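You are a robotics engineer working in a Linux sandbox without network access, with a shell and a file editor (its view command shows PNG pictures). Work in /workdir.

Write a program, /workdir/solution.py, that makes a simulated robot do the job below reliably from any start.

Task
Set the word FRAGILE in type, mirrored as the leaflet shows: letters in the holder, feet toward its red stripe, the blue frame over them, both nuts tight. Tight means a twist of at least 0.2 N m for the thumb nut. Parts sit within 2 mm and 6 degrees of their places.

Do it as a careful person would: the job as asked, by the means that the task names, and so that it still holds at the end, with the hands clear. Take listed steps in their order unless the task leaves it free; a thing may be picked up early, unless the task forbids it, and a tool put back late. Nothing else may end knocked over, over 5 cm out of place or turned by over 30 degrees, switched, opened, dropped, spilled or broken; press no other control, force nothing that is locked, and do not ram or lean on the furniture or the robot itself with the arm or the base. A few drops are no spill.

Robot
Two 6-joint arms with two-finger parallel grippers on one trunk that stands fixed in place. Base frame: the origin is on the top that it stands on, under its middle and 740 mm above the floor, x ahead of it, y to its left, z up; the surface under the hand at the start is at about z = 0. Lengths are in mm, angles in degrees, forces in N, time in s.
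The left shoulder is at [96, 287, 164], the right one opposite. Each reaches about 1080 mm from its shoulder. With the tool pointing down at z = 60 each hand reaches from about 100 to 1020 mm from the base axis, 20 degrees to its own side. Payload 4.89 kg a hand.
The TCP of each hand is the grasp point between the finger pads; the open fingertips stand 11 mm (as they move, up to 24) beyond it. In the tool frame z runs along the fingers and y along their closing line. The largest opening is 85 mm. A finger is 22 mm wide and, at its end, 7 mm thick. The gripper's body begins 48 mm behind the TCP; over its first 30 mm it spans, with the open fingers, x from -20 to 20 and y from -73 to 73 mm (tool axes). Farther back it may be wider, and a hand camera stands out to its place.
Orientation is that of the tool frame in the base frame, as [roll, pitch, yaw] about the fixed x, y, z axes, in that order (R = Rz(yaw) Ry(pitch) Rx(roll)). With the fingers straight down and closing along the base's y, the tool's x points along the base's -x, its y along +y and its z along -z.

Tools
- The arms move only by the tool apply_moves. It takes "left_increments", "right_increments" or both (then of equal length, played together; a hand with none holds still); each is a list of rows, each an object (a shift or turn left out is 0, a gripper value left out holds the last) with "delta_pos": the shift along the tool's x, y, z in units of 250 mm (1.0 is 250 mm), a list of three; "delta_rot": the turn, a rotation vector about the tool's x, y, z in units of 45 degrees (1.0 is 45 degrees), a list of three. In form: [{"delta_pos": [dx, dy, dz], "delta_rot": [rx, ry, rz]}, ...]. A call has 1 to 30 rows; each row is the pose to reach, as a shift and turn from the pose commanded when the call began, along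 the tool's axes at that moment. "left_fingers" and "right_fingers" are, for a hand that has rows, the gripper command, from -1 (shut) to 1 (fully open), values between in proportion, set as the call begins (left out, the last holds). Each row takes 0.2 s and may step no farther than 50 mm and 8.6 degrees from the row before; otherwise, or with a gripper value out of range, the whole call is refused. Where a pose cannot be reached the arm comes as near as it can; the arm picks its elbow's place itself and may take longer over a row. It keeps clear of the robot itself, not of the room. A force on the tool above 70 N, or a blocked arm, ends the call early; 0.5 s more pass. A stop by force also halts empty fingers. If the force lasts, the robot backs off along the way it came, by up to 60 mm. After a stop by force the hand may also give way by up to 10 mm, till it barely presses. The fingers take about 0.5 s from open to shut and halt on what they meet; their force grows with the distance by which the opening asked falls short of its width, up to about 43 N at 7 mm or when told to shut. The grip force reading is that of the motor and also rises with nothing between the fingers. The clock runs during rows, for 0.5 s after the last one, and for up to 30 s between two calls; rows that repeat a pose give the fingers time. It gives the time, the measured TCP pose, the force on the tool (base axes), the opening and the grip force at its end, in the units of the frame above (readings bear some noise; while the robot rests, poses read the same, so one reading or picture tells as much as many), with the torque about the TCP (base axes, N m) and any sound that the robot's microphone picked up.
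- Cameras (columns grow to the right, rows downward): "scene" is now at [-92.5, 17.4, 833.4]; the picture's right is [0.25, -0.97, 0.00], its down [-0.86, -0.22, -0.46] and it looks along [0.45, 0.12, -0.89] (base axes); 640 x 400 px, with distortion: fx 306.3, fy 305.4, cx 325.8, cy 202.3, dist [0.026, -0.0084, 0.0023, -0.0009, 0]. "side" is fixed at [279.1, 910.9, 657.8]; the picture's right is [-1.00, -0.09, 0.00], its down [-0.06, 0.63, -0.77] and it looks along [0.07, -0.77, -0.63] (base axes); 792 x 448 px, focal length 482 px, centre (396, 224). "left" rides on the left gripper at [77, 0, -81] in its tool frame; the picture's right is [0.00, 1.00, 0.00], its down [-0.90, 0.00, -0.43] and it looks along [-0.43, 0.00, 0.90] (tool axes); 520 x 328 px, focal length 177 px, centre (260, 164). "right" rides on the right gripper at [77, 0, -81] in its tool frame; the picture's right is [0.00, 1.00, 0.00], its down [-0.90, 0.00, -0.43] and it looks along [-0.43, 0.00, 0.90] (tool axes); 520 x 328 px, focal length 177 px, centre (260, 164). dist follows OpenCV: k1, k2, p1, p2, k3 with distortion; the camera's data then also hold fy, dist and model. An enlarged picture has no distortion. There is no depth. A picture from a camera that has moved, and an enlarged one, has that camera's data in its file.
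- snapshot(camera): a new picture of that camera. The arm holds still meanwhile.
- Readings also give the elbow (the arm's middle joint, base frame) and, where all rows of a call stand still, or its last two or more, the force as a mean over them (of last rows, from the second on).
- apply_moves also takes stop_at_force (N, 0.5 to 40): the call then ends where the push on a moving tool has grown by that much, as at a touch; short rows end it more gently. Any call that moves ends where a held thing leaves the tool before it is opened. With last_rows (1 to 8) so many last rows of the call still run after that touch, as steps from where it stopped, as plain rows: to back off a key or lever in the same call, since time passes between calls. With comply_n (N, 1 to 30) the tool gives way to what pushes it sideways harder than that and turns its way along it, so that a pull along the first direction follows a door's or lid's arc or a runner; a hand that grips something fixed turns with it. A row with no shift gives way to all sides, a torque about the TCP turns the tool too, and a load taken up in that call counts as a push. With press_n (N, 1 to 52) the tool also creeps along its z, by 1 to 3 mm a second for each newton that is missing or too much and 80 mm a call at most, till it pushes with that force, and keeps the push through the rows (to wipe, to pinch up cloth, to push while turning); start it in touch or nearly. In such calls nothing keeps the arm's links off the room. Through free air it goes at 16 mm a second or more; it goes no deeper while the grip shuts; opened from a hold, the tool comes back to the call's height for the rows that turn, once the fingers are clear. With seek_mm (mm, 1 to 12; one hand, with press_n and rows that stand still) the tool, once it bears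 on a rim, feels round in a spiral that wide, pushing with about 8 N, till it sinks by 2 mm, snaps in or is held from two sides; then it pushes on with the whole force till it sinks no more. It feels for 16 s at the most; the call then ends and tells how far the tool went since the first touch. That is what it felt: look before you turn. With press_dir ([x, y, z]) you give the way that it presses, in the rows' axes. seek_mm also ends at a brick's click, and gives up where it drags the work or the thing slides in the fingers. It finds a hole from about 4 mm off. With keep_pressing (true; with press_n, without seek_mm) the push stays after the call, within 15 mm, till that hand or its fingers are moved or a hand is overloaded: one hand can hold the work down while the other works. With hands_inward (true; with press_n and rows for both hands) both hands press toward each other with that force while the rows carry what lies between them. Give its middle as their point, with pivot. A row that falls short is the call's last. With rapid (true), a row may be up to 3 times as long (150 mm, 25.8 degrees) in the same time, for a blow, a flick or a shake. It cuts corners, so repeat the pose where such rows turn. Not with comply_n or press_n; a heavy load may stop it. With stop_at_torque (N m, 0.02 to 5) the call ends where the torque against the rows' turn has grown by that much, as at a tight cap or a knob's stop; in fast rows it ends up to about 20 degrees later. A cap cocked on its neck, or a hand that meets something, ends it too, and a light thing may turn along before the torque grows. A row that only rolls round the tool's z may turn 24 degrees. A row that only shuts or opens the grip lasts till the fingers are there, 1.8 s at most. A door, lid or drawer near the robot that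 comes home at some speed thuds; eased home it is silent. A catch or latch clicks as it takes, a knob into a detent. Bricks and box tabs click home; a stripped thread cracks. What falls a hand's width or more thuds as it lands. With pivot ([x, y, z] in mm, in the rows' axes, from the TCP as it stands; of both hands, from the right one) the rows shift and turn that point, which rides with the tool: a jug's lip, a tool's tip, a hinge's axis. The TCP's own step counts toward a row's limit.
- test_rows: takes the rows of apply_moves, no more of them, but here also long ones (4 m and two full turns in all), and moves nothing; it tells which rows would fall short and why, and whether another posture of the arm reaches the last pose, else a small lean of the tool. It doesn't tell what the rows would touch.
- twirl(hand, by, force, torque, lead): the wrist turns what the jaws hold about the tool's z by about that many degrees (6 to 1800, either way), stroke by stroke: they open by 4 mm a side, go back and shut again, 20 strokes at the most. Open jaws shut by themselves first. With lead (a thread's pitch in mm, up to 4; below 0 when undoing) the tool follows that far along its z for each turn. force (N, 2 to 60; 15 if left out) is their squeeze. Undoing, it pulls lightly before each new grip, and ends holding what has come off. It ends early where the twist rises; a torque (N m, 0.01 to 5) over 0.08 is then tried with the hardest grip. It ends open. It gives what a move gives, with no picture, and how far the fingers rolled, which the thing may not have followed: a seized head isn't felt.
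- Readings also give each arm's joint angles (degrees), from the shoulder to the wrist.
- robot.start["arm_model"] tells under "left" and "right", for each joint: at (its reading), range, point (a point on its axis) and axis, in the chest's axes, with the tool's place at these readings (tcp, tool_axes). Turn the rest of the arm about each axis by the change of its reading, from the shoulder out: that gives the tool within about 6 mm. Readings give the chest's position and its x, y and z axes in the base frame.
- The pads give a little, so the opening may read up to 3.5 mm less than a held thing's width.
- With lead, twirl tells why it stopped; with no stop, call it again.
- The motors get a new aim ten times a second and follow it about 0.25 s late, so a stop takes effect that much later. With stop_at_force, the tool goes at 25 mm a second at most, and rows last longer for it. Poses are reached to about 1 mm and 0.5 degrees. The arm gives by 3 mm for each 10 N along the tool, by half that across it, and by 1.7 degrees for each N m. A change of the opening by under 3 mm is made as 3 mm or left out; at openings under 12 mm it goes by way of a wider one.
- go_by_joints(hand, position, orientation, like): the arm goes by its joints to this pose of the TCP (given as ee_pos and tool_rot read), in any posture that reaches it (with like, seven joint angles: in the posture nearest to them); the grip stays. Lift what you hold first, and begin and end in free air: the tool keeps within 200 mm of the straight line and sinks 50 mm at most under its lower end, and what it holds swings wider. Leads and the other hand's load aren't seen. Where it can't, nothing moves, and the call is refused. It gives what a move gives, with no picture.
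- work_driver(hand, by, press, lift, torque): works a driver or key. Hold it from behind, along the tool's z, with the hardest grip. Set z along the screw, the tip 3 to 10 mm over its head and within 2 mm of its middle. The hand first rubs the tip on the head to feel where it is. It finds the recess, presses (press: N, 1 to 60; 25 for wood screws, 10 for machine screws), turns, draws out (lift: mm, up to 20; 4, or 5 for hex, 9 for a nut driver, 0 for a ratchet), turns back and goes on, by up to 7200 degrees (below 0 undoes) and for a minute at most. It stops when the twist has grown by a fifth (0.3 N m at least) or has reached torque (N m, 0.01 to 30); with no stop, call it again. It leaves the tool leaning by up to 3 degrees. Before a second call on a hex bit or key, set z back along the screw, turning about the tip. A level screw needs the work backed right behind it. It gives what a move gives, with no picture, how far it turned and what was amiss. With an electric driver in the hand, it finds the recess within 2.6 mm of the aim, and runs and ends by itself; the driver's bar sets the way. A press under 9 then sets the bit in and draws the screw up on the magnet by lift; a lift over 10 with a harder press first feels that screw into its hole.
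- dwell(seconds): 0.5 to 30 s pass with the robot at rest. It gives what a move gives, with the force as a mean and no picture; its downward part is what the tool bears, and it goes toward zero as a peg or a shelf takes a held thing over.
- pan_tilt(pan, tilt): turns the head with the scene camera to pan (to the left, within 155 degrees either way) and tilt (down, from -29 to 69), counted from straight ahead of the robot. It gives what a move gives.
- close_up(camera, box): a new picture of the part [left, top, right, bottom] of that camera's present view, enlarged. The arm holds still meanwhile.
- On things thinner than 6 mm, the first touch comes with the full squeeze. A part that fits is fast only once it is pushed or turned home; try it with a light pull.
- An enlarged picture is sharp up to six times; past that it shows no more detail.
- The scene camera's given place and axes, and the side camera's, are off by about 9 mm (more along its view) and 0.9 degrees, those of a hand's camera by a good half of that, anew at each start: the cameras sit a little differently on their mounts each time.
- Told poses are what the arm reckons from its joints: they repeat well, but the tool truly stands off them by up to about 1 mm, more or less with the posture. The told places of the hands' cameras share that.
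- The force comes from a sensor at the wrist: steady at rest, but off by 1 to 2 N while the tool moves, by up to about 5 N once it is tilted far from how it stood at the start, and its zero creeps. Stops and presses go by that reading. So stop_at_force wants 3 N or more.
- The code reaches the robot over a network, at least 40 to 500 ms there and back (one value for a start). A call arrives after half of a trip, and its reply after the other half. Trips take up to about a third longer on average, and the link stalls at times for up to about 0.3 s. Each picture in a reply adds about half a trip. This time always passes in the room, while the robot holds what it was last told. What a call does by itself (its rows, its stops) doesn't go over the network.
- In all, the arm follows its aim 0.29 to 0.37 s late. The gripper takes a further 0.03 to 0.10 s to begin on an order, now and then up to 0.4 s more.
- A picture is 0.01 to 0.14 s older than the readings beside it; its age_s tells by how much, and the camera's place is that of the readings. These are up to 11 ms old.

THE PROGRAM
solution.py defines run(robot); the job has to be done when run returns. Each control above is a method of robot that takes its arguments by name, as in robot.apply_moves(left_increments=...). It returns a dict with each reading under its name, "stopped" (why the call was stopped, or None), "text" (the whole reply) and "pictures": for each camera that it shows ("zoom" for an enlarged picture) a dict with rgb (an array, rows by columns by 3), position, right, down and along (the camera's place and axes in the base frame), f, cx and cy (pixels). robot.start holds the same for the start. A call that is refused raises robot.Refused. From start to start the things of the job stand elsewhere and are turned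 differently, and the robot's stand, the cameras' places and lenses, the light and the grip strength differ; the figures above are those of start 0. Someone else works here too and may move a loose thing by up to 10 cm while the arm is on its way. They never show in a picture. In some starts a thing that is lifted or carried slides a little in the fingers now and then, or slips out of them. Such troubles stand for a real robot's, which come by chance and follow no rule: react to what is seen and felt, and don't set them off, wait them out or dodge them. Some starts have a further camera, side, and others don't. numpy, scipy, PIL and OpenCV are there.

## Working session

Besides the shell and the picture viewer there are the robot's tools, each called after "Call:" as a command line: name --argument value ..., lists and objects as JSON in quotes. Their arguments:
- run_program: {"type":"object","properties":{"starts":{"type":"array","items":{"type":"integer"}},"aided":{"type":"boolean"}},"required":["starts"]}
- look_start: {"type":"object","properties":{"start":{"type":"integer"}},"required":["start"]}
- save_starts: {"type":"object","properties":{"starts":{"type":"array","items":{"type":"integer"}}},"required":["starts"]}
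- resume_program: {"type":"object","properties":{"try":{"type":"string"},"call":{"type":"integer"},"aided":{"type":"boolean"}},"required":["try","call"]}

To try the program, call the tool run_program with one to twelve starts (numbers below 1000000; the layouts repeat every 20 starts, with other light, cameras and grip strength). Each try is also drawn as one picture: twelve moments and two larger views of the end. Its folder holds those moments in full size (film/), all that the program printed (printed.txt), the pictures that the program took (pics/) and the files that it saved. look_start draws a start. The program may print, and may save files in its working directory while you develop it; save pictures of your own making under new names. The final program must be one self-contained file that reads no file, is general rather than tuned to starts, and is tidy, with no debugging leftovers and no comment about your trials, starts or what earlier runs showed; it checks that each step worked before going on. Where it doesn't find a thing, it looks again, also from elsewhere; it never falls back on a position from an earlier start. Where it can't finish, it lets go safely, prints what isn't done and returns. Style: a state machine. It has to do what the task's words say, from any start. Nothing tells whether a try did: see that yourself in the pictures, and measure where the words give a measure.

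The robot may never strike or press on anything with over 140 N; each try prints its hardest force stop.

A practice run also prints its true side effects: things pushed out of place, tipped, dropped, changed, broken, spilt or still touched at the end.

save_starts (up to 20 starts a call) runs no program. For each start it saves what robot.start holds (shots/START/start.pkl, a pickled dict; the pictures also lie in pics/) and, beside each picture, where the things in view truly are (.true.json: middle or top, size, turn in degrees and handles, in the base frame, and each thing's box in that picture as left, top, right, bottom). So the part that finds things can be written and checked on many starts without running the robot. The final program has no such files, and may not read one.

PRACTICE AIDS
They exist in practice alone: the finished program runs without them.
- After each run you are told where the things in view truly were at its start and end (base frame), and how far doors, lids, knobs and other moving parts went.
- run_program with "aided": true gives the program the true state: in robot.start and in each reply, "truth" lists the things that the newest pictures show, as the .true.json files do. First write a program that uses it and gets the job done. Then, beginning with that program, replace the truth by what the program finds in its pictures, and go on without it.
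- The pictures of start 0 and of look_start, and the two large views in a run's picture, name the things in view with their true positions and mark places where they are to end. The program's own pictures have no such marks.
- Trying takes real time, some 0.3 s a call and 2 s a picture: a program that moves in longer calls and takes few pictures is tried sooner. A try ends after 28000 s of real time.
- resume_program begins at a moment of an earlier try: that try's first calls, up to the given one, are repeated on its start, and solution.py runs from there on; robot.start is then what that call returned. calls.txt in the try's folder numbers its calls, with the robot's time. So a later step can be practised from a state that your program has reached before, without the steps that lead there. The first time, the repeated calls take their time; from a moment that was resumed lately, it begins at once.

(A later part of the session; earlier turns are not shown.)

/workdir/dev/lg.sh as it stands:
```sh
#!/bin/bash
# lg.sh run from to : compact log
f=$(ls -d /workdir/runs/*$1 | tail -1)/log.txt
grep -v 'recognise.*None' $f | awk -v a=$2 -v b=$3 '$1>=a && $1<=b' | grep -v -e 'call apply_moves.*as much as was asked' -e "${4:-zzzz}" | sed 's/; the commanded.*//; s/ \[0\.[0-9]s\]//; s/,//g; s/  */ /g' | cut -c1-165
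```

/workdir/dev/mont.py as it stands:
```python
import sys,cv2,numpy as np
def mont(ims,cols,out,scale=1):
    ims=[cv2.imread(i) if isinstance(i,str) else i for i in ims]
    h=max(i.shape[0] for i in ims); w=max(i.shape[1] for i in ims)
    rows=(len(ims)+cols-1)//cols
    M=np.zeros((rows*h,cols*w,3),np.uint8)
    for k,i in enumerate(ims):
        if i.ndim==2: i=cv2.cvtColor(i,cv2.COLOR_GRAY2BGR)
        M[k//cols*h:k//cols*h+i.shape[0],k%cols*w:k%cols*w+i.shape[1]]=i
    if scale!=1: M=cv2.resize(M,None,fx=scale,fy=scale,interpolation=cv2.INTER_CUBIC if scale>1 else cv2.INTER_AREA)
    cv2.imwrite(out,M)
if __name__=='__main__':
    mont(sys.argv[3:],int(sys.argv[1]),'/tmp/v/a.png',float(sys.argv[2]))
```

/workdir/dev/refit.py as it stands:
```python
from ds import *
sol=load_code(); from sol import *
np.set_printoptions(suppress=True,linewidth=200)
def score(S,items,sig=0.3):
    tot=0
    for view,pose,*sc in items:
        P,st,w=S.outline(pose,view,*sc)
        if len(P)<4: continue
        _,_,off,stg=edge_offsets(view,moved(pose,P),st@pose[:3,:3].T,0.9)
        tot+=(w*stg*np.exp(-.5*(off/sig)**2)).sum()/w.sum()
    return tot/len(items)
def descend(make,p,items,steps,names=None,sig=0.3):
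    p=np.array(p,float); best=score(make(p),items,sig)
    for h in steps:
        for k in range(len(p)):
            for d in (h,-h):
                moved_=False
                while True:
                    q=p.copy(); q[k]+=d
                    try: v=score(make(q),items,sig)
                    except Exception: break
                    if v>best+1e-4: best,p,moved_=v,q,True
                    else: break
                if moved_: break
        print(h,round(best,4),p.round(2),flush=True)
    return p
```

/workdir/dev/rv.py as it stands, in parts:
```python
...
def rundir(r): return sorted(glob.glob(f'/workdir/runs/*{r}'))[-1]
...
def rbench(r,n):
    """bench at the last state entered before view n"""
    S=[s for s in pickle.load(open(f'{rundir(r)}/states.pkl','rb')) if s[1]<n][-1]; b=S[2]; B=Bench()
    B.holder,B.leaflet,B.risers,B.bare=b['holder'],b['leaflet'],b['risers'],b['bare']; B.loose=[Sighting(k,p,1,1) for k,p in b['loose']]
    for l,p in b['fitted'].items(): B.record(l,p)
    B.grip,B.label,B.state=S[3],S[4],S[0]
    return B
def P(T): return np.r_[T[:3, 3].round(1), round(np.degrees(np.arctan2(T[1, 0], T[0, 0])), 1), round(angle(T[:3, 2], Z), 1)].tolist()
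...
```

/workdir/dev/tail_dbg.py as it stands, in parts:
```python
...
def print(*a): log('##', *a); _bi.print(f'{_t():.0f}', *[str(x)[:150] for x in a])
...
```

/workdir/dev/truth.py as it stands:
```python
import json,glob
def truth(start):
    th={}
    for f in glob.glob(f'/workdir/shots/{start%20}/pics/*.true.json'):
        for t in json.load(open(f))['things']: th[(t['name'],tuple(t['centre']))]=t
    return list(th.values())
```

```bash
cd /workdir; dev/lg.sh 018_start142 796 846 'zzz' | head -50;  dev/lg.sh 018_start142 853 866 'recognise' | head -20; cd dev; python - <<'E'
from rv import *
import glob
r='018_start142'
print(open(rundir(r)+'/calls.txt').read().split('\n')[0][:300])
E
grep -n ' 83[0-9]\.\| 84[0-2]\.' ../runs/018_start142/calls.txt | cut -c1-250 | head; ls ../runs/018_start142 | grep -v '^v[0-9]'
```

```text
 796.5 CHECK L
 796.5 see_holder v142 [296.4 17.5 0.1 -88.7 0.2] sh 0.69
 796.5 seated L [142] [-48.0 0.1 13.3 0.3 0.3]
 796.5 CHOOSE L
 796.5 best A left None cost 17.4 w 24.8 grasp [557.5 403.3 32.0 -159.1 150.0] goal [560.0 360.0 0.0 90.0 0.0]
 796.5 INSPECT 
 803.0 travel left [572.7 397.9 79.8 -75.0 180.0] True
 803.0 recognise v143 [569. 408. 3.] -> letter [584.9 417.6 10.1 100.8 90.0] sh 0.88 ev 115 [1.3s]
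 810.6 travel left [526.1 399.3 81.6 -165.0 160.0] True
 810.6 refit [143 144] letter [584.9 417.6 10.1 100.8 90.0] -> letter [583.4 416.4 10.8 -175.0 89.9] sh 0.76 ev 96
 810.6 APPROACH 
 810.6 best A left None cost 16.9 w 24.8 grasp [556.3 405.9 31.9 -159.1 150.1] goal [520.0 400.0 0.0 60.0 0.0]
 812.8 travel left [521.4 392.6 97.0 -159.1 150.1] True
 814.5 set_fingers 39.8 -> 40.0
 814.5 refit [144 143 145] A [584.8 416.8 9.8 19.3 89.9] -> A [585.0 417.0 9.8 13.5 89.9] sh 0.83 ev 153
 814.5 best A left None cost 16.9 w 24.8 grasp [556.5 406.1 31.9 -159.1 150.1] goal [520.0 400.0 0.0 60.0 0.0]
 814.5 PICK 
 820.5 feel False to [556.5 406.1 31.9 -159.1 150.1] at [556.8 405.7 31.5 -159.1 150.2] F [ 0.2 -0.1 -2.1]
 822.2 set_fingers 0 -> 25.3
 822.2 CARRY 
 830.0 travel left [531.1 419.1 92.6 -120.0 120.0] True
 830.0 SET_DOWN 
 830.0 see_held v146 [520.9 400.6 62.0 59.9 0.3] sh 0.87 in tool [ 21.2 -0. 31.1 0.1 -120.3 -0. ]
 834.4 feel False to [530.6 418.3 43.1 -119.9 120.3] at [531.4 418.8 42.8 -119.9 120.5] F [ 1.2 -3.2 0.5]
 837.3 feel True to [530.6 418.3 27.1 -119.9 120.3] at [531.0 418.3 30.9 -119.8 120.4] F [ 1.4 -3.3 1.8]
 839.1 set_fingers 40.3 -> 40.7
 840.5 call apply_moves stopped in row 3 (left hand): the arm was blocked (hand on something outside)
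 840.5 ## SET_DOWN: the left arm stopped: stopped in row 3 (left hand): the arm was blocked (hand on something outside)
 840.5 RECOVER 
 840.5 set_fingers 40.7 -> 40.7
 841.6 call apply_moves stopped in row 2 (left hand): the arm was blocked (hand on something outside)
 841.6 ## RECOVER: the left arm stopped: stopped in row 2 (left hand): the arm was blocked (hand on something outside)
 841.6 RECOVER 
 841.6 set_fingers 40.7 -> 40.7
 842.7 call apply_moves stopped in row 2 (left hand): the arm was blocked (hand on something outside)
 842.7 ## RECOVER: the left arm stopped: stopped in row 2 (left hand): the arm was blocked (hand on something outside)
 842.7 RECOVER 
 842.7 set_fingers 40.7 -> 40.7
 843.9 call apply_moves stopped in row 2 (left hand): the arm was blocked (hand on something outside)
 843.9 ## RECOVER: the left arm stopped: stopped in row 2 (left hand): the arm was blocked (hand on something outside)
 843.9 RECOVER 
 843.9 set_fingers 40.7 -> 40.7
 845.0 call apply_moves stopped in row 2 (left hand): the arm was blocked (hand on something outside)
 845.0 ## RECOVER: the left arm stopped: stopped in row 2 (left hand): the arm was blocked (hand on something outside)
 845.0 RECOVER 
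 845.0 set_fingers 40.7 -> 40.7
 861.9 TAKE_STOCK 
1 0.1 s snapshot
510:510 830.0 s apply_moves
511:511 830.3 s close_up
512:512 831.5 s apply_moves
513:513 834.4 s apply_moves
514:514 837.3 s apply_moves
515:515 839.1 s apply_moves
516:516 840.5 s apply_moves
517:517 841.6 s apply_moves
518:518 842.7 s apply_moves
calls.txt
film
film.png
log.txt
pics
printed.txt
solution.py
states.pkl
```

```bash
cd /workdir/dev; export OMP_NUM_THREADS=1; ls ../runs/018_start142/film; python - <<'E'
from rv import *
r='018_start142'
B=rbench(r,146); print('leaflet',P(B.leaflet))
from truth import truth
for t in truth(2): print(t['name'],t['centre'],t.get('size'),t.get('turn'))
E
python - <<'E'
import cv2,glob
from mont import mont
fs=sorted(glob.glob('/workdir/runs/018_start142/film/*'))
print(fs)
mont([cv2.imread(f) for f in ['/workdir/shots/2/pics/'+x for x in __import__('os').listdir('/workdir/shots/2/pics') if x.endswith('scene.png') or x.endswith('side.png')]]+[cv2.imread(fs[10])],2,'/tmp/v/a.png')
E
```

```text
00_0s.png
01_39s.png
02_83s.png
03_105s.png
04_155s.png
05_218s.png
06_316s.png
07_446s.png
08_615s.png
09_737s.png
10_862s.png
11_1007s.png
leaflet [483.0, 43.0, 0.0, 0.0, 0.0]
type holder [296.0, 16.0, 20.0] [280.0, 56.0, 40.0] None
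letter g type [277.0, 264.0, 24.0] [21.0, 36.0, 36.0] None
letter e type [191.0, 51.0, 18.0] [21.0, 36.0, 36.0] None
letter i type [328.0, 373.0, 24.0] [21.0, 36.0, 36.0] None
letter r type [328.0, 315.0, 24.0] [21.0, 36.0, 36.0] None
letter f type [188.0, 176.0, 18.0] [21.0, 36.0, 36.0] None
letter l type [377.0, 92.0, 18.0] [21.0, 36.0, 36.0] None
letter a type [324.0, 435.0, 10.0] [21.0, 36.0, 36.0] None
clamp frame [328.0, -185.0, 22.0] [272.0, 48.0, 8.0] None
thumb nut [366.0, -261.0, 13.0] [26.0, 26.0, 13.0] None
thumb nut [284.0, -315.0, 10.0] [26.0, 26.0, 13.0] None
type leaflet [573.0, 40.0, 133.0] [420.0, 193.0, 265.0] None
letter p type [388.0, 257.0, 24.0] [21.0, 36.0, 36.0] None
type board [328.0, 315.0, 3.0] [190.0, 200.0, 6.0] None
letter t type [268.0, 373.0, 24.0] [21.0, 36.0, 36.0] None
clamp board [328.0, -225.0, 9.0] [170.0, 300.0, 18.0] None
['/workdir/runs/018_start142/film/00_0s.png', '/workdir/runs/018_start142/film/01_39s.png', '/workdir/runs/018_start142/film/02_83s.png', '/workdir/runs/018_start142/film/03_105s.png', '/workdir/runs/018_start142/film/04_155s.png', '/workdir/runs/018_start142/film/05_218s.png', '/workdir/runs/018_start142/film/06_316s.png', '/workdir/runs/018_start142/film/07_446s.png', '/workdir/runs/018_start142/film/08_615s.png', '/workdir/runs/018_start142/film/09_737s.png', '/workdir/runs/018_start142/film/10_862s.png', '/workdir/runs/018_start142/film/11_1007s.png']
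```

View /tmp/v/a.png

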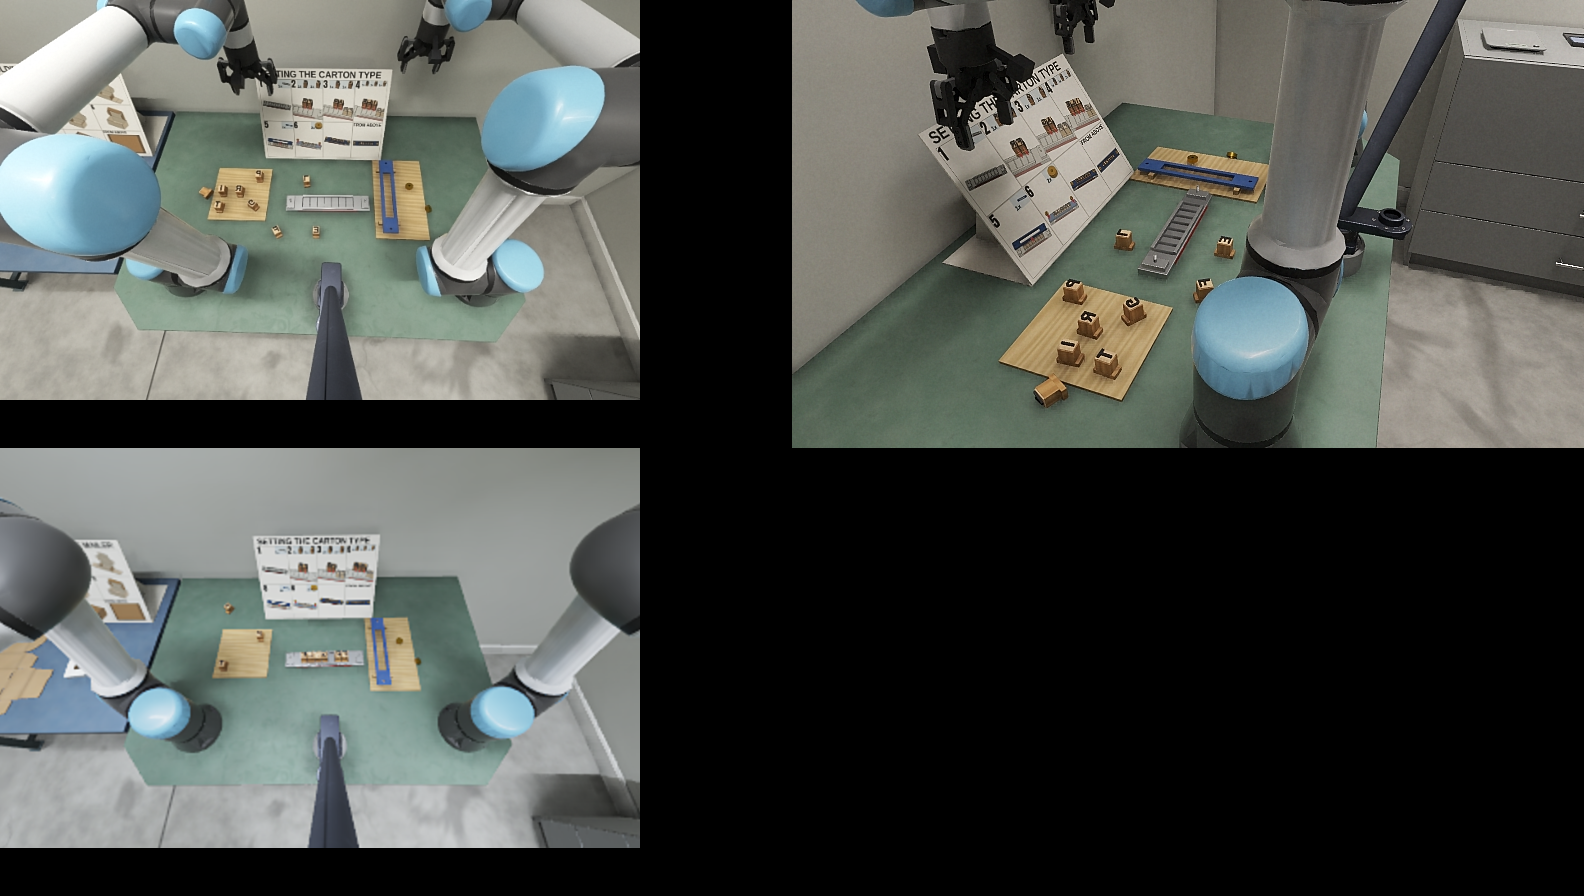

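```bash
cd /workdir/dev; export OMP_NUM_THREADS=1; python - <<'E'
import cv2,glob,json,numpy as np
from mont import mont
ims=[]
for s in range(20):
    f=glob.glob(f'/workdir/shots/{s}/pics/*scene.png')[0]
    im=cv2.imread(f); cv2.putText(im,str(s),(5,20),0,.7,(0,0,255),2); ims.append(cv2.resize(im,None,fx=.8,fy=.8,interpolation=cv2.INTER_AREA))
mont(ims,4,'/tmp/v/a.png')
c=json.load(open(glob.glob('/workdir/shots/2/pics/*scene.json')[0])); print({k:c[k] for k in c if k in('position','right','down','along','f','cx','cy')})
def hit(u,v,z):
    d=np.array(c['along'])+np.array(c['right'])*(u-c['cx'])/c['f']+np.array(c['down'])*(v-c['cy'])/c['f']; p=np.array(c['position']); return (p+d*(z-p[2])/d[2]).round()
print(hit(155,152,0),hit(120,65,266),hit(175,113,0),hit(140,180,0),hit(261,158,0),hit(257,70,266))
E
```

```text
{'position': [-92.8, 1.7, 831.3], 'right': [0.025, -0.9997, 0.0], 'down': [-0.9001, -0.0225, -0.4351], 'along': [0.435, 0.0109, -0.9004], 'f': 272.5, 'cx': 325.8, 'cy': 202.3}
[501. 652.   0.] [629. 647. 266.] [693. 629.   0.] [380. 669.   0.] [484. 254.   0.] [617. 227. 266.]
```

View /tmp/v/a.png

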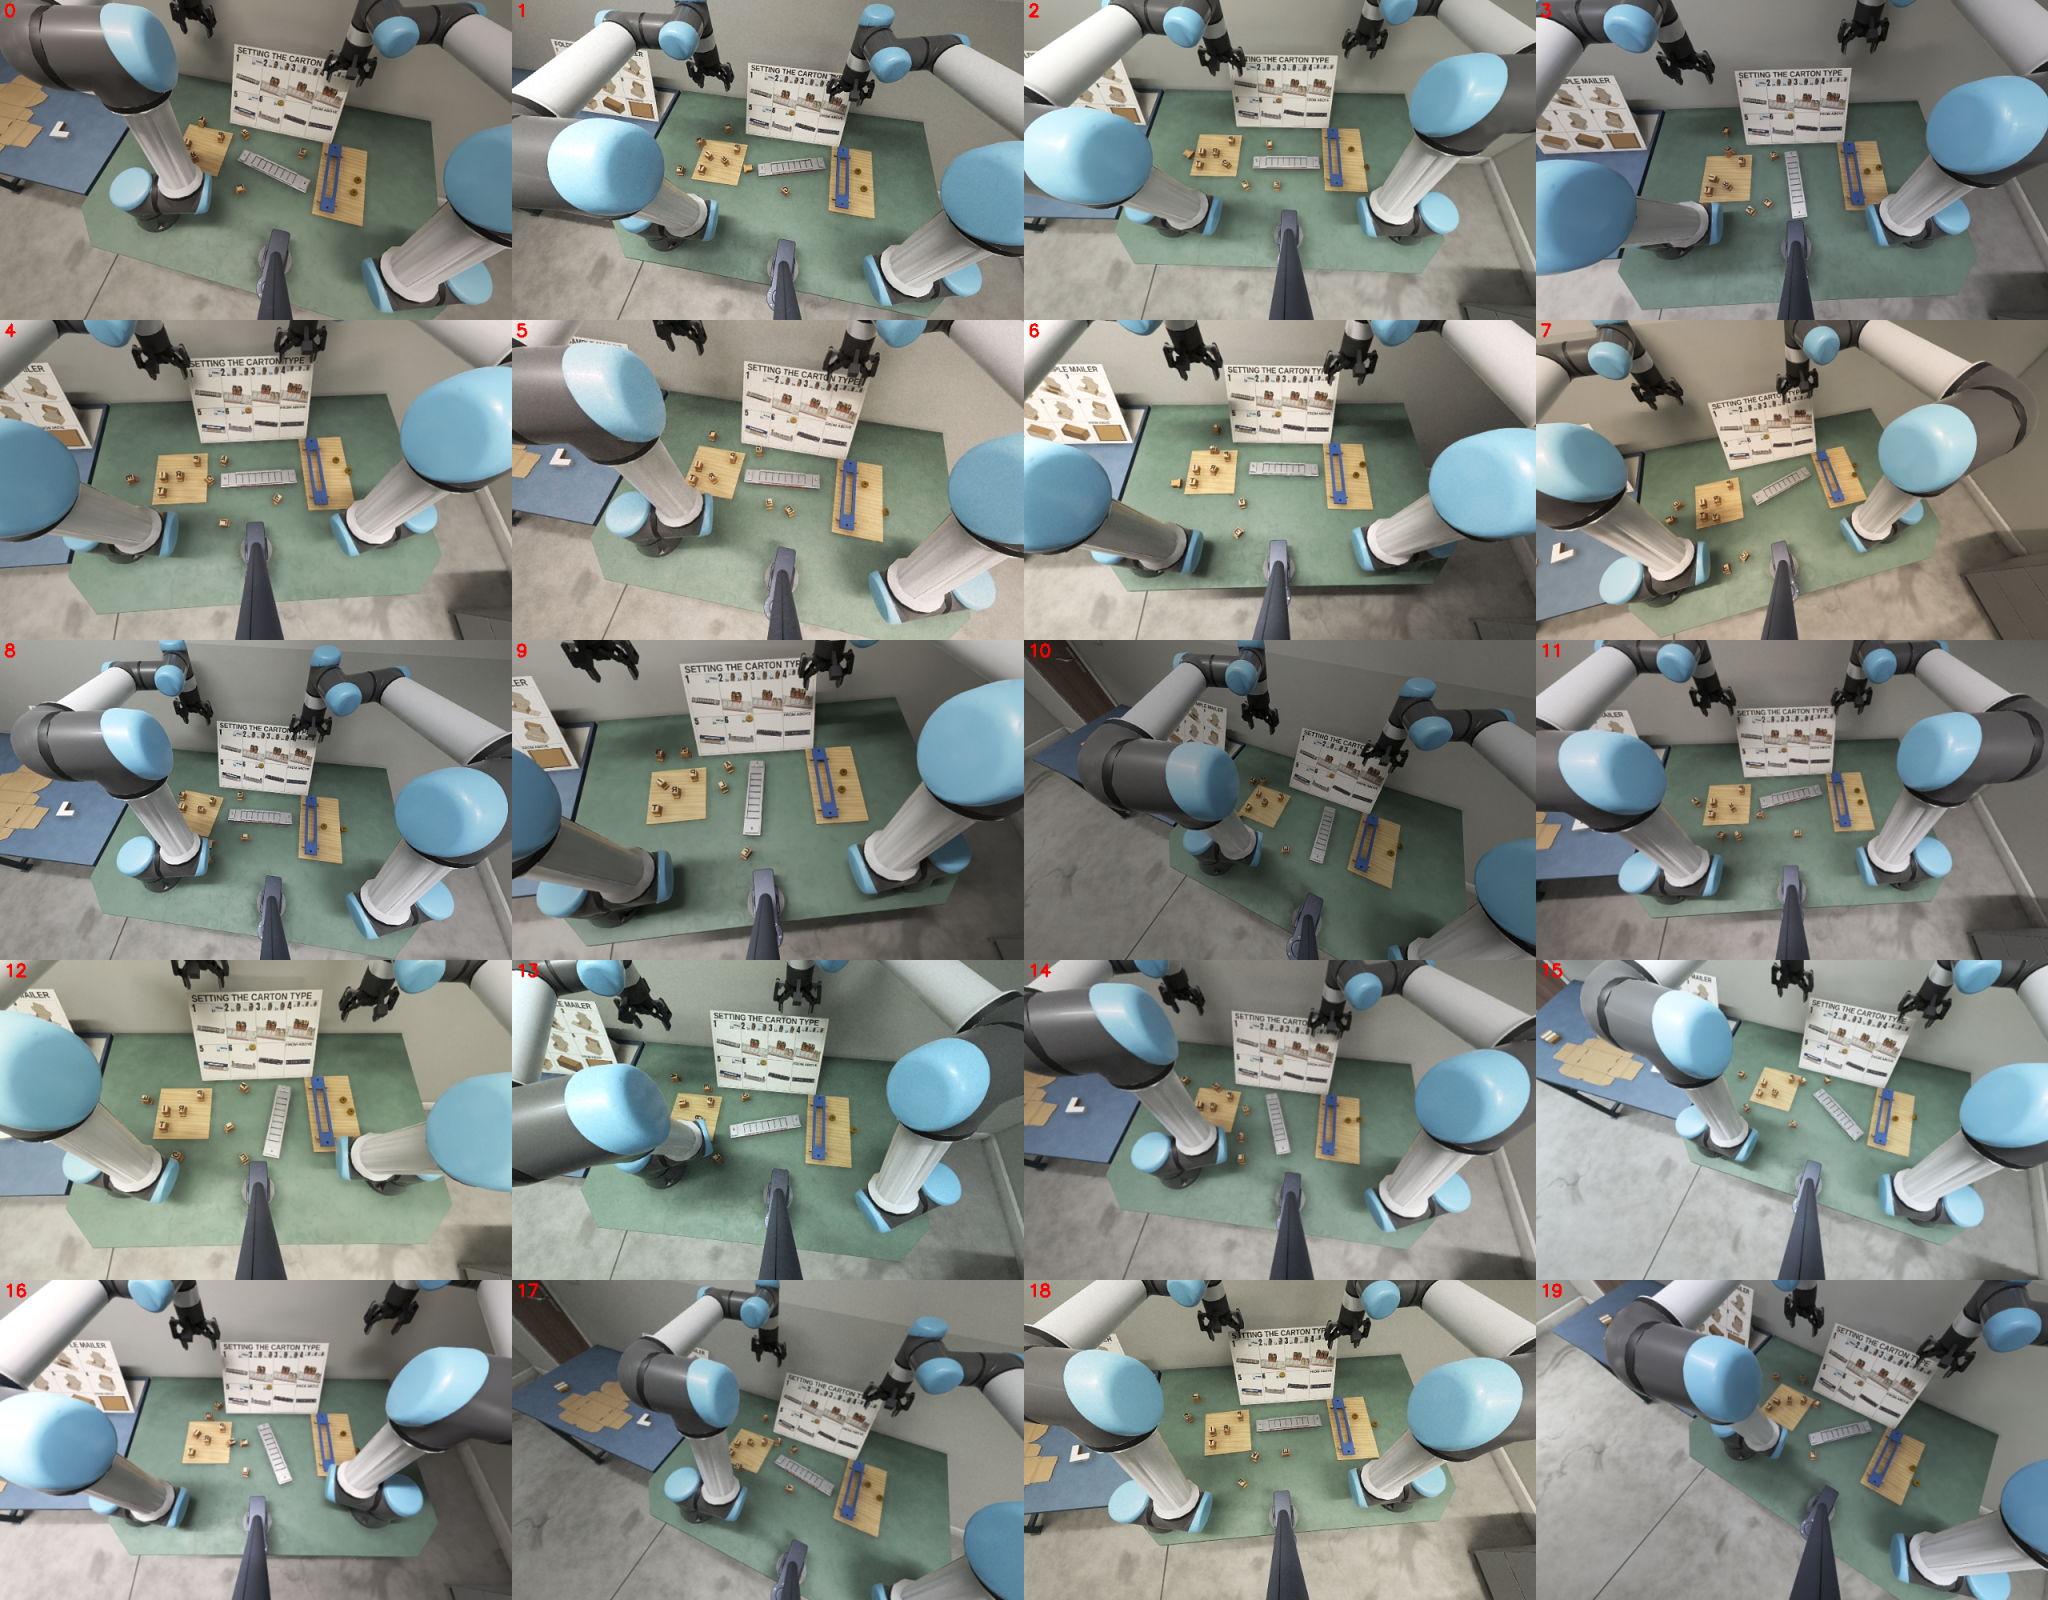

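```bash
cd /workdir; cat runs/018_start150/printed.txt | cut -c1-120; dev/lg.sh 018_start150 0 700 'set_fingers\|travel\|see_holder\|calibrate\|PICK\|APPROACH\|CHOOSE\|CARRY\|INSERT\|ALIGN\|CHECK\|feel False\|INSPECT $'| grep -v 'recognise v[0-9]* .*-> [PT] ' | cut -c1-140 | head -120
```

```text
160 The A stopped 4.2 mm above its place.
257 INSPECT: no hand gets a view of the L
583 The L stopped 2.7 mm above its place.
782 CARRY: the left arm stopped: stopped in row 4 (left hand): the held thing left the tool; the commanded pose is now t
886 SEARCH: no part that can be taken was found for: A, I
1019 SEARCH: no part that can be taken was found for: A, I
1200 SEARCH: no part that can be taken was found for: A, I
1383 SEARCH: no part that can be taken was found for: A, I
1491 The L stopped 2.6 mm above its place.
1572 SEARCH: no part that can be taken was found for: A, I
1704 SEARCH: no part that can be taken was found for: A, I
1819 The R stopped 31.0 mm above its place.
1823 The R stopped 31.3 mm above its place.
1826 The R stopped 33.5 mm above its place.
1832 The R stopped 33.5 mm above its place.
1833 Giving up. Not done: R, A, I, frame, first nut, second nut.
 0.0 SURVEY 
 22.5 TAKE_STOCK 
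 54.5 holder_views [22 23] [350.3 51.4 0.0 5.3 0.0] [1.1s]
 54.5 recognise v14 [ 371. -229. 3.] -> nut [377.3 -231.4 0.1 13.4 0.0] sh 0.93 ev 66
 54.5 recognise v1 [472. 482. 3.] -> A [478.9 495.0 -0.0 -89.4 0.2] sh 0.79 ev 141
 54.5 recognise v13 [ 416. -258. 3.] -> nut [419.3 -254.2 9.1 0.9 41.4] sh 0.89 ev 45
 54.5 recognise v5 [490. 428. 3.] -> G [493.5 438.2 5.9 -103.0 9.4] sh 0.74 ev 118
 54.5 recognise v6 [408. 414. 3.] -> I [418.5 423.8 0.0 103.3 0.1] sh 0.77 ev 123
 54.5 recognise v6 [375. 359. 3.] -> R [382.8 368.8 0.0 -92.2 0.1] sh 0.77 ev 146
 54.5 recognise v3 [222. 453. 3.] -> F [224.1 465.3 -0.1 97.3 0.1] sh 0.76 ev 138
 54.5 recognise v11 [195. 164. 3.] -> E [202.8 171.0 -0.0 -156.1 0.2] sh 0.83 ev 171
 54.5 recognise v3 [254. 433. 3.] -> L [272.1 450.8 8.9 -9.1 69.5] sh 0.77 ev 119 [1.0s]
 54.5 best I left I cost 1.9 w 24.8 grasp [418.5 423.8 38.2 -76.7 179.9] goal [326.4 49.1 14.0 5.3 0.0]
 66.5 recognise v24 [419. 424. 3.] -> I [413.2 419.6 5.8 103.5 0.1] sh 0.83 ev 130
 66.5 best I left I cost 2.1 w 24.8 grasp [413.1 419.6 43.9 -76.5 179.9] goal [326.4 49.1 14.0 5.3 0.0]
 73.2 refit [24 25] I [413.2 419.6 5.8 103.5 0.1] -> I [412.6 419.4 6.6 103.4 0.2] sh 0.80 ev 134
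 73.2 refit [24 25] R [382.8 368.8 0.0 -92.2 0.1] -> R [377.6 365.7 6.5 -92.5 0.1] sh 0.76 ev 137
 73.2 best I left I cost 1.7 w 24.8 grasp [412.5 419.4 44.8 -76.6 179.8] goal [326.4 49.1 14.0 5.3 0.0]
 86.2 see_held v26 [325.9 48.6 59.8 5.4 1.8] sh 0.65 in tool [ -0.5 0. 39. 0.1 178. 0.1]
 88.0 see_held v27 [328.4 49.2 60.5 5.4 2.1] sh 0.86 in tool [ 0.2 0. 40.7 0. -179.6 0.1]
 89.5 see_held v28 [327.7 49.3 61.8 5.0 0.2] sh 0.92 in tool [ -0.2 0. 41.4 -0. -179.6 0.1]
 95.4 feel True to [326.8 49.3 52.4 -174.6 179.5] at [327.1 49.6 54.6 -174.6 179.6] F [0.4 0.5 0.6]
 98.6 seated I [29] [-24.0 0.2 13.8 0.3 0.4]
 98.6 best R left R cost 2.4 w 24.8 grasp [377.7 365.6 44.7 -92.5 179.9] goal [398.7 56.3 14.0 5.4 0.0]
 102.3 recognise v30 [378. 366. 3.] -> R [378.4 365.3 5.9 -92.1 0.0] sh 0.88 ev 174
 102.3 best R left R cost 2.3 w 24.8 grasp [378.3 365.3 44.0 87.9 180.0] goal [398.7 56.3 14.0 5.4 0.0]
 108.8 refit [30 31] R [378.4 365.3 5.9 -92.1 0.0] -> R [377.8 365.0 7.3 -92.0 0.1] sh 0.82 ev 164
 108.8 best R left R cost 2.0 w 24.8 grasp [377.8 365.0 45.5 88.0 179.9] goal [398.7 56.3 14.0 5.4 0.0]
 121.8 see_held v32 [398.6 55.6 58.9 5.2 0.2] sh 0.92 in tool [ -0.3 0.1 40. 0. -179.9 0.1]
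 131.0 seated R [33] [48.0 0.1 13.6 -0.1 0.4]
 131.0 best A left A cost 2.6 w 24.8 grasp [478.9 494.9 38.2 -89.4 179.8] goal [374.7 53.8 14.0 5.3 0.0]
 135.0 recognise v34 [479. 495. 3.] -> A [476.9 492.3 -0.1 -89.7 0.0] sh 0.84 ev 147
 135.0 best A left A cost 2.7 w 24.8 grasp [476.9 492.3 38.1 90.3 180.0] goal [374.7 53.8 14.0 5.3 0.0]
 141.2 refit [34 35] A [476.9 492.3 -0.1 -89.7 0.0] -> A [476.0 492.2 1.2 -89.7 0.1] sh 0.85 ev 165
 141.2 refit [34 35] G [493.5 438.2 5.9 -103.0 9.4] -> G [492.5 438.5 4.9 -101.9 9.8] sh 0.72 ev 103
 141.2 best A left A cost 2.3 w 24.8 grasp [476.0 492.3 39.4 90.3 179.9] goal [374.7 53.8 14.0 5.3 0.0]
 154.7 see_held v36 [375.0 54.1 59.7 5.0 1.3] sh 0.63 in tool [ -2.2 0.1 39.6 0.1 178.5 0. ]
 160.1 feel True to [373.2 53.5 51.7 -174.6 178.7] at [374.0 53.3 58.4 -174.7 178.6] F [0. 0. 0.4]
 160.1 ## The A stopped 4.2 mm above its place.
 162.0 see_held v37 [373.9 54.0 64.7 5.3 0.2] sh 0.62 in tool [ -1.3 0. 38. -0.1 178.8 -0.1]
 163.7 see_held v38 [374.7 53.8 54.8 5.3 0.9] sh 0.43 in tool [ -0.4 -0. 45.1 0.2 -179.9 0.1]
 173.1 seated A [39] [23.9 0.1 14.1 0.3 0.3]
 173.1 best G left G cost 2.7 w 24.8 grasp [498.9 437.5 42.5 -101.9 170.2] goal [350.5 51.5 14.0 5.3 0.0]
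 180.6 recognise v40 [496. 438. 3.] -> G [491.6 436.4 3.9 -102.6 10.8] sh 0.86 ev 151
 180.6 best G left G cost 2.9 w 24.8 grasp [498.7 436.9 41.4 -102.6 169.2] goal [350.5 51.5 14.0 5.3 0.0]
 186.8 refit [40 41] G [491.6 436.4 3.9 -102.6 10.8] -> G [492.1 437.4 4.3 -103.3 10.3] sh 0.86 ev 175
 186.8 best G left G cost 2.6 w 24.8 grasp [498.9 436.8 41.8 -103.3 169.7] goal [350.5 51.5 14.0 5.3 0.0]
 205.3 see_held v42 [349.7 51.0 60.8 5.3 0.1] sh 0.95 in tool [ 0.3 0.1 39.1 179.9 0. 0.3]
 211.3 feel True to [350.1 51.6 50.8 5.3 179.6] at [350.3 51.8 53.6 5.4 179.5] F [-0.6 -0.2 0.8]
 214.5 seated G [43] [0.2 0.4 13.9 -0.6 0.5]
 214.5 best E left E cost 2.7 w 24.8 grasp [202.7 171.0 38.2 23.9 179.8] goal [277.9 44.2 14.0 5.4 0.0]
 219.8 recognise v44 [203. 171. 3.] -> E [202.6 170.5 -0.1 -156.1 0.0] sh 0.89 ev 188
 219.8 best E left E cost 3.0 w 24.8 grasp [202.6 170.6 38.1 23.9 180.0] goal [277.9 44.2 14.0 5.4 0.0]
 226.3 refit [44 45] E [202.6 170.5 -0.1 -156.1 0.0] -> E [202.2 170.9 0.9 -156.5 0.2] sh 0.84 ev 170
 226.3 best E left E cost 2.6 w 24.8 grasp [202.2 170.9 39.1 23.5 179.8] goal [277.9 44.2 14.0 5.4 0.0]
 242.5 see_held v46 [277.7 43.7 61.4 5.2 0.2] sh 0.93 in tool [ -0.1 0. 39.1 -0.1 180. -0. ]
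 244.2 see_held v47 [280.3 44.8 62.3 5.7 0.7] sh 0.93 in tool [ -0. 0. 39.1 0.1 -179.7 0.1]
 245.8 see_held v48 [278.8 45.6 62.0 5.2 0.6] sh 0.94 in tool [ -0.2 0. 39.3 0.2 -180. 0.2]
 247.5 see_held v49 [279.0 44.6 61.9 5.1 0.1] sh 0.91 in tool [ -0. 0. 39.1 0.2 -179.8 0.2]
 256.9 seated E [50] [-71.9 -0.0 14.1 -0.0 0.3]
 256.9 best L left None cost 14.3 w 24.8 grasp [255.9 451.9 32.8 174.6 159.4] goal [349.0 204.4 10.3 -60.0 90.0]
 256.9 ## INSPECT: no hand gets a view of the L
 256.9 RECOVER 
 256.9 SURVEY 
 273.7 TAKE_STOCK 
 306.4 holder_views [71 72] [350.3 51.4 0.0 5.3 0.0] [1.8s]
 306.4 seated E [71 72] [-72.1 -0.3 14.8 0.3 1.3]
 306.4 seated I [71 72] False
 306.4 seated G [71 72] [0.0 0.1 14.8 -0.5 0.5]
 306.4 seated A [71 72] False
 306.4 seated R [71 72] False
 306.4 recognise v64 [ 371. -228. 3.] -> nut [374.7 -230.2 6.0 12.9 0.0] sh 0.92 ev 64
 306.4 recognise v63 [ 416. -258. 3.] -> nut [421.3 -255.5 7.3 0.6 40.5] sh 0.90 ev 50
 306.4 recognise v53 [222. 451. 3.] -> F [223.5 464.7 -0.1 97.3 0.1] sh 0.78 ev 145
 306.4 recognise v53 [252. 434. 3.] -> L [271.3 450.2 8.6 -8.7 69.0] sh 0.77 ev 120 [1.0s]
 306.4 recognise v60 [313. 48. 17.] -> I [327.6 49.5 15.2 -174.6 4.1] sh 0.78 ev 116
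 306.4 recognise v60 [392. 50. 17.] -> R [402.7 56.5 6.1 5.3 0.0] sh 0.75 ev 142
 306.4 best I left I cost 1.2 w 24.8 grasp [324.9 49.0 53.3 -174.6 175.9] goal [326.4 49.1 14.0 -174.7 0.0]
 321.3 recognise v73 [326. 49. 17.] -> I [325.5 51.0 13.6 -174.9 1.9] sh 0.85 ev 122
 321.3 best I left I cost 1.1 w 24.8 grasp [325.8 49.8 51.8 -174.9 178.1] goal [326.4 49.1 14.0 -174.7 0.0]
 327.4 refit [73 74] I [325.5 51.0 13.6 -174.9 1.9] -> I [327.0 49.8 15.5 -174.7 2.2] sh 0.81 ev 135
 327.4 refit [73 74] R [402.7 56.5 6.1 5.3 0.0] -> R [405.4 57.8 6.6 4.8 0.0] sh 0.66 ev 102
 327.4 best I left I cost 0.8 w 24.8 grasp [325.6 49.4 53.6 -174.7 177.8] goal [326.4 49.1 14.0 -174.7 0.0]
 338.2 see_held v75 [326.5 49.6 61.0 -174.9 1.3] sh 0.94 in tool [ 1.5 -0. 39.7 -179.9 -0.1 2.4]
 347.6 seated I [76] [-23.3 -0.4 14.0 0.2 0.2]
 347.6 best R left None cost 11.1 w 20.6 grasp [405.4 57.8 44.0 -85.2 180.0] goal [400.0 160.0 0.0 30.0 0.0]
 350.8 recognise v77 [405. 58. 17.] -> R [397.7 57.8 15.3 6.2 2.6] sh 0.82 ev 133
 350.8 best R left R cost 0.8 w 24.8 grasp [397.6 56.1 53.5 -173.8 177.4] goal [397.9 56.0 14.0 5.4 0.0]
 354.9 refit [77 78] R [397.7 57.8 15.3 6.2 2.6] -> R [397.9 57.9 14.9 6.2 2.6] sh 0.75 ev 137
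 354.9 best R left R cost 0.8 w 24.8 grasp [397.9 56.1 53.0 -173.8 177.4] goal [397.9 56.0 14.0 5.4 0.0]
 365.5 see_held v79 [396.5 55.4 60.2 5.4 3.1] sh 0.64 in tool [ -0.8 0.1 40. 0. 177. -0. ]
 367.1 see_held v80 [400.1 56.7 61.5 5.5 0.5] sh 0.69 in tool [ -1.3 0. 41.2 0.2 177.2 0.1]
 368.8 see_held v81 [397.9 56.0 60.6 5.5 0.3] sh 0.72 in tool [ -1.7 0.1 41.5 0.1 176.7 0.1]
 374.7 feel True to [396.7 56.3 53.7 -174.6 177.0] at [396.9 56.3 57.7 -174.6 176.9] F [-0.5 0.3 0.6]
 377.9 seated R [82] [48.4 0.1 14.8 -0.0 0.3]
 377.9 best L left None cost 14.2 w 24.8 grasp [255.3 451.4 32.8 174.5 159.0] goal [349.0 204.4 10.3 -60.0 90.0]
 385.1 recognise v83 [255. 452. 3.] -> letter [270.9 449.2 7.7 171.5 71.0] sh 0.89 ev 94 [1.1s]
 389.7 refit [83 84] letter [270.9 449.2 7.7 171.5 71.0] -> letter [270.4 448.8 9.3 173.2 69.8] sh 0.76 ev 96
 389.7 best L left None cost 13.8 w 24.8 grasp [254.8 450.3 32.6 172.9 158.4] goal [349.0 204.4 10.3 -60.0 90.0]
 393.9 refit [84 83 85] L [270.5 448.2 8.5 -5.7 68.4] -> L [270.4 448.6 8.9 -5.8 68.5] sh 0.76 ev 116
 393.9 refit [84 83 85] F [223.5 464.7 -0.1 97.3 0.1] -> F [223.2 463.6 0.2 97.1 0.2] sh 0.80 ev 126
 393.9 refit [84 83 85] T [321.6 427.1 0.1 -92.7 0.1] -> T [317.7 423.6 6.2 -92.6 0.0] sh 0.77 ev 69
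 393.9 best L left None cost 13.7 w 24.8 grasp [254.7 450.4 32.5 173.5 158.5] goal [349.0 204.4 10.3 -60.0 90.0]
 406.8 SET_DOWN 
 406.8 see_held v86 [350.0 202.8 71.5 123.3 91.5] sh 0.94 in tool [ 17.3 0.1 24.6 -0.1 -88.6 0. ]
 414.4 feel True to [336.8 225.7 23.6 119.9 178.6] at [336.9 225.6 26.7 120.0 178.6] F [-0.7 0.1 0.3]
 417.7 best F left None cost 13.6 w 20.6 grasp [230.7 464.4 35.6 -172.8 150.2] goal [220.0 340.0 0.0 60.0 0.0]
 423.2 recognise v87 [223. 464. 3.] -> F [222.8 463.7 0.1 97.1 0.1] sh 0.82 ev 124
 423.2 best F left None cost 13.6 w 20.6 grasp [230.4 464.7 35.5 -172.9 150.1] goal [220.0 340.0 0.0 60.0 0.0]
 428.5 refit [87 88] F [222.8 463.7 0.1 97.1 0.1] -> F [222.8 463.6 0.3 97.3 0.1] sh 0.76 ev 123
 428.5 best F left None cost 13.5 w 20.6 grasp [230.4 464.6 35.7 -172.7 150.1] goal [220.0 340.0 0.0 60.0 0.0]
 440.4 SET_DOWN 
 440.4 see_held v89 [219.9 339.7 61.9 60.0 0.8] sh 0.93 in tool [ 0.1 -7.2 35.6 -110.8 -110.8 -28.9]
 447.9 feel True to [226.3 336.4 31.6 150.0 150.7] at [226.3 336.2 35.9 150.1 150.8] F [0.6 0.3 0.3]
 451.1 best F right F cost 3.1 w 24.8 grasp [220.0 339.8 38.5 -120.0 179.8] goal [421.8 58.6 14.0 5.5 0.0]
 479.1 recognise v91 [220. 340. 3.] -> F [218.4 340.6 0.0 60.0 0.0] sh 0.79 ev 137
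 479.1 best F right F cost 1.9 w 24.8 grasp [218.5 340.6 38.2 -120.0 180.0] goal [421.8 58.6 14.0 5.5 0.0]
 486.3 refit [91 92] F [218.4 340.6 0.0 60.0 0.0] -> F [219.9 339.9 2.1 59.7 0.2] sh 0.77 ev 138
 486.3 best F right F cost 1.6 w 24.8 grasp [219.8 339.8 40.3 -120.3 179.8] goal [421.8 58.6 14.0 5.5 0.0]
 499.4 see_held v93 [423.1 58.2 53.8 5.5 0.7] sh 0.41 in tool [ -2.1 -0.1 45.2 0. 179.5 0.1]
```

```bash
cd /workdir; dev/lg.sh 018_start150 253 258 | cut -c1-140 | head -24; dev/lg.sh 018_start150 499 830 'set_fingers\|see_holder\|calibrate\|PICK\|APPROACH\|CHOOSE\|INSERT\|ALIGN\|CHECK\|feel False\|INSPECT $\|seated\|travel'| grep -v 'recognise v[0-9]* .*-> [PT] ' | cut -c1-140 | grep -v '^ [56][0-9][0-9].* \(best\|refit\|recognise\) ' | head -60
```

```text
 253.2 feel False to [279.5 44.9 50.2 -174.4 179.9] at [279.8 45.1 52.7 -174.2 180.0] F [-1.8 0.5 5.2]
 255.4 set_fingers 35.7 -> 36.0
 256.9 CHECK E
 256.9 see_holder v50 [350.8 51.8 0.1 5.3 0.0] sh 0.79
 256.9 seated E [50] [-71.9 -0.0 14.1 -0.0 0.3]
 256.9 CHOOSE E
 256.9 best L left None cost 14.3 w 24.8 grasp [255.9 451.9 32.8 174.6 159.4] goal [349.0 204.4 10.3 -60.0 90.0]
 256.9 INSPECT 
 256.9 travel left [263.4 483.3 102.2 -105.0 180.0] False
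 256.9 travel left [251.2 437.7 76.1 -105.0 160.0] False
 256.9 travel left [255.1 484.4 102.2 -90.0 180.0] False
 256.9 travel left [258.8 466.1 84.0 -105.0 160.0] False
 256.9 travel left [271.1 480.2 102.2 -120.0 180.0] False
 256.9 travel left [247.5 439.2 76.1 -120.0 160.0] False
 256.9 travel left [255.1 437.1 76.1 -90.0 160.0] False
 256.9 travel left [262.2 464.8 84.0 -120.0 160.0] False
 256.9 travel left [246.8 483.2 102.2 -75.0 180.0] False
 256.9 travel left [255.1 442.2 84.8 -90.0 180.0] False
 256.9 travel left [255.1 466.6 84.0 -90.0 160.0] False
 256.9 travel left [277.8 475.1 102.2 -135.0 180.0] False
 256.9 ## INSPECT: no hand gets a view of the L
 256.9 RECOVER 
 256.9 SURVEY 
 499.4 see_held v93 [423.1 58.2 53.8 5.5 0.7] sh 0.41 in tool [ -2.1 -0.1 45.2 0. 179.5 0.1]
 501.2 see_held v94 [422.0 58.9 62.5 5.6 0.4] sh 0.88 in tool [ -1.9 -0. 44.9 0. 179.4 0.2]
 502.9 see_held v95 [422.1 58.2 61.2 5.0 0.1] sh 0.89 in tool [ -2. -0.1 45. -0.1 179.6 0.2]
 504.5 see_held v96 [423.0 58.2 62.2 5.5 0.3] sh 0.86 in tool [ -2.1 -0.1 45.1 -0. 179.3 0.3]
 535.7 CARRY 
 543.5 SET_DOWN 
 543.5 see_held v101 [339.0 219.3 60.8 -29.9 0.1] sh 0.94 in tool [ 21.5 0. 31.5 0. -120. 0. ]
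 551.1 feel True to [358.6 209.3 27.5 150.0 120.0] at [358.1 209.4 31.6 150.0 120.0] F [ 0.8 -0.4 -0.2]
 573.5 CARRY L
 577.5 see_held v104 [303.0 46.8 60.3 5.5 1.7] sh 0.73 in tool [ -0.5 0.1 39.6 0.1 178.2 0.1]
 583.2 feel True to [302.4 47.3 51.5 -174.5 178.1] at [301.6 47.3 56.7 -174.6 177.9] F [0.4 0.1 1.8]
 583.2 ## The L stopped 2.7 mm above its place.
 585.1 see_held v105 [304.7 48.1 60.6 5.6 0.4] sh 0.76 in tool [ -1.4 0.1 41.2 0.2 178.2 0.1]
 586.8 see_held v106 [304.5 47.7 59.6 5.5 1.2] sh 0.78 in tool [ -1.5 0.1 42.9 0.2 179.7 0. ]
 588.4 see_held v107 [304.1 48.0 62.8 5.5 0.6] sh 0.84 in tool [ -1.2 0.1 42.9 -0.1 -179.9 0. ]
 597.9 SEARCH 
 619.3 SEARCH 
 627.9 SEARCH 
 631.9 SEARCH 
 636.7 SEARCH 
 639.7 SEARCH 
 643.6 SEARCH 
 646.9 SEARCH 
 650.6 SEARCH 
 653.8 SEARCH 
 703.4 recognise v127 [679. 42. 3.] -> nut [677.4 44.3 19.1 -0.5 180.0] sh 0.65 ev 9
 703.4 recognise v127 [376. 68. 17.] -> A [372.9 50.0 12.8 5.7 5.1] sh 0.62 ev 77
 703.4 best A left A cost 1.2 w 24.8 grasp [373.9 53.2 50.8 5.7 174.9] goal [374.9 54.6 14.0 5.5 0.0]
 732.4 recognise v130 [373. 52. 17.] -> A [374.4 52.6 14.6 6.0 1.6] sh 0.86 ev 131
 732.4 best A left A cost 1.1 w 24.8 grasp [373.8 53.5 52.8 6.0 178.4] goal [374.9 54.6 14.0 5.5 0.0]
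 738.9 refit [130 131] A [374.4 52.6 14.6 6.0 1.6] -> A [374.1 53.0 15.5 5.7 1.2] sh 0.74 ev 127
 738.9 best A left A cost 0.8 w 24.8 grasp [373.8 53.8 53.7 5.7 178.8] goal [374.9 54.6 14.0 5.5 0.0]
 746.5 CARRY A
 749.4 see_held v132 [373.6 54.0 60.3 5.4 1.4] sh 0.91 in tool [ -0.1 0.2 39.7 179.7 -0.1 2.1]
 758.9 best frame left frame cost 1.9 w 47.8 grasp [386.2 -129.5 41.0 0.0 180.0] goal [349.4 51.1 23.0 5.5 0.0]
 763.5 refit [134] frame [386.2 -129.5 18.0 0.0 0.0] -> frame [386.3 -130.8 17.0 0.4 0.3] sh 0.86 ev 577
 763.5 best frame left frame cost 2.2 w 47.8 grasp [386.2 -130.9 40.1 0.4 179.7] goal [349.4 51.1 23.0 5.5 0.0]
 769.6 refit [134 135] frame [386.3 -130.8 17.0 0.4 0.3] -> frame [386.8 -130.0 18.3 0.2 0.7] sh 0.75 ev 290
 769.6 best frame left frame cost 1.8 w 47.8 grasp [386.8 -130.3 41.4 0.2 179.3] goal [349.4 51.1 23.0 5.5 0.0]
 777.5 CARRY frame
 781.9 call apply_moves stopped in row 4 (left hand): the held thing left the tool
 781.9 ## CARRY: the left arm stopped: stopped in row 4 (left hand): the held thing left the tool
 781.9 RECOVER frame
 781.9 SURVEY frame
 796.0 TAKE_STOCK frame
 829.5 holder_views [156 157] [349.8 51.5 0.0 5.3 0.0] [2.8s]
 829.5 recognise v149 [ 371. -230. 3.] -> nut [375.5 -232.7 6.0 13.3 0.0] sh 0.92 ev 66
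 829.5 recognise v148 [ 418. -264. 3.] -> nut [421.8 -262.5 6.5 -2.4 28.8] sh 0.95 ev 56
 829.5 recognise v145 [361. 48. 17.] -> G [355.2 51.9 6.1 5.1 0.0] sh 0.77 ev 146
 829.5 SEARCH 
```

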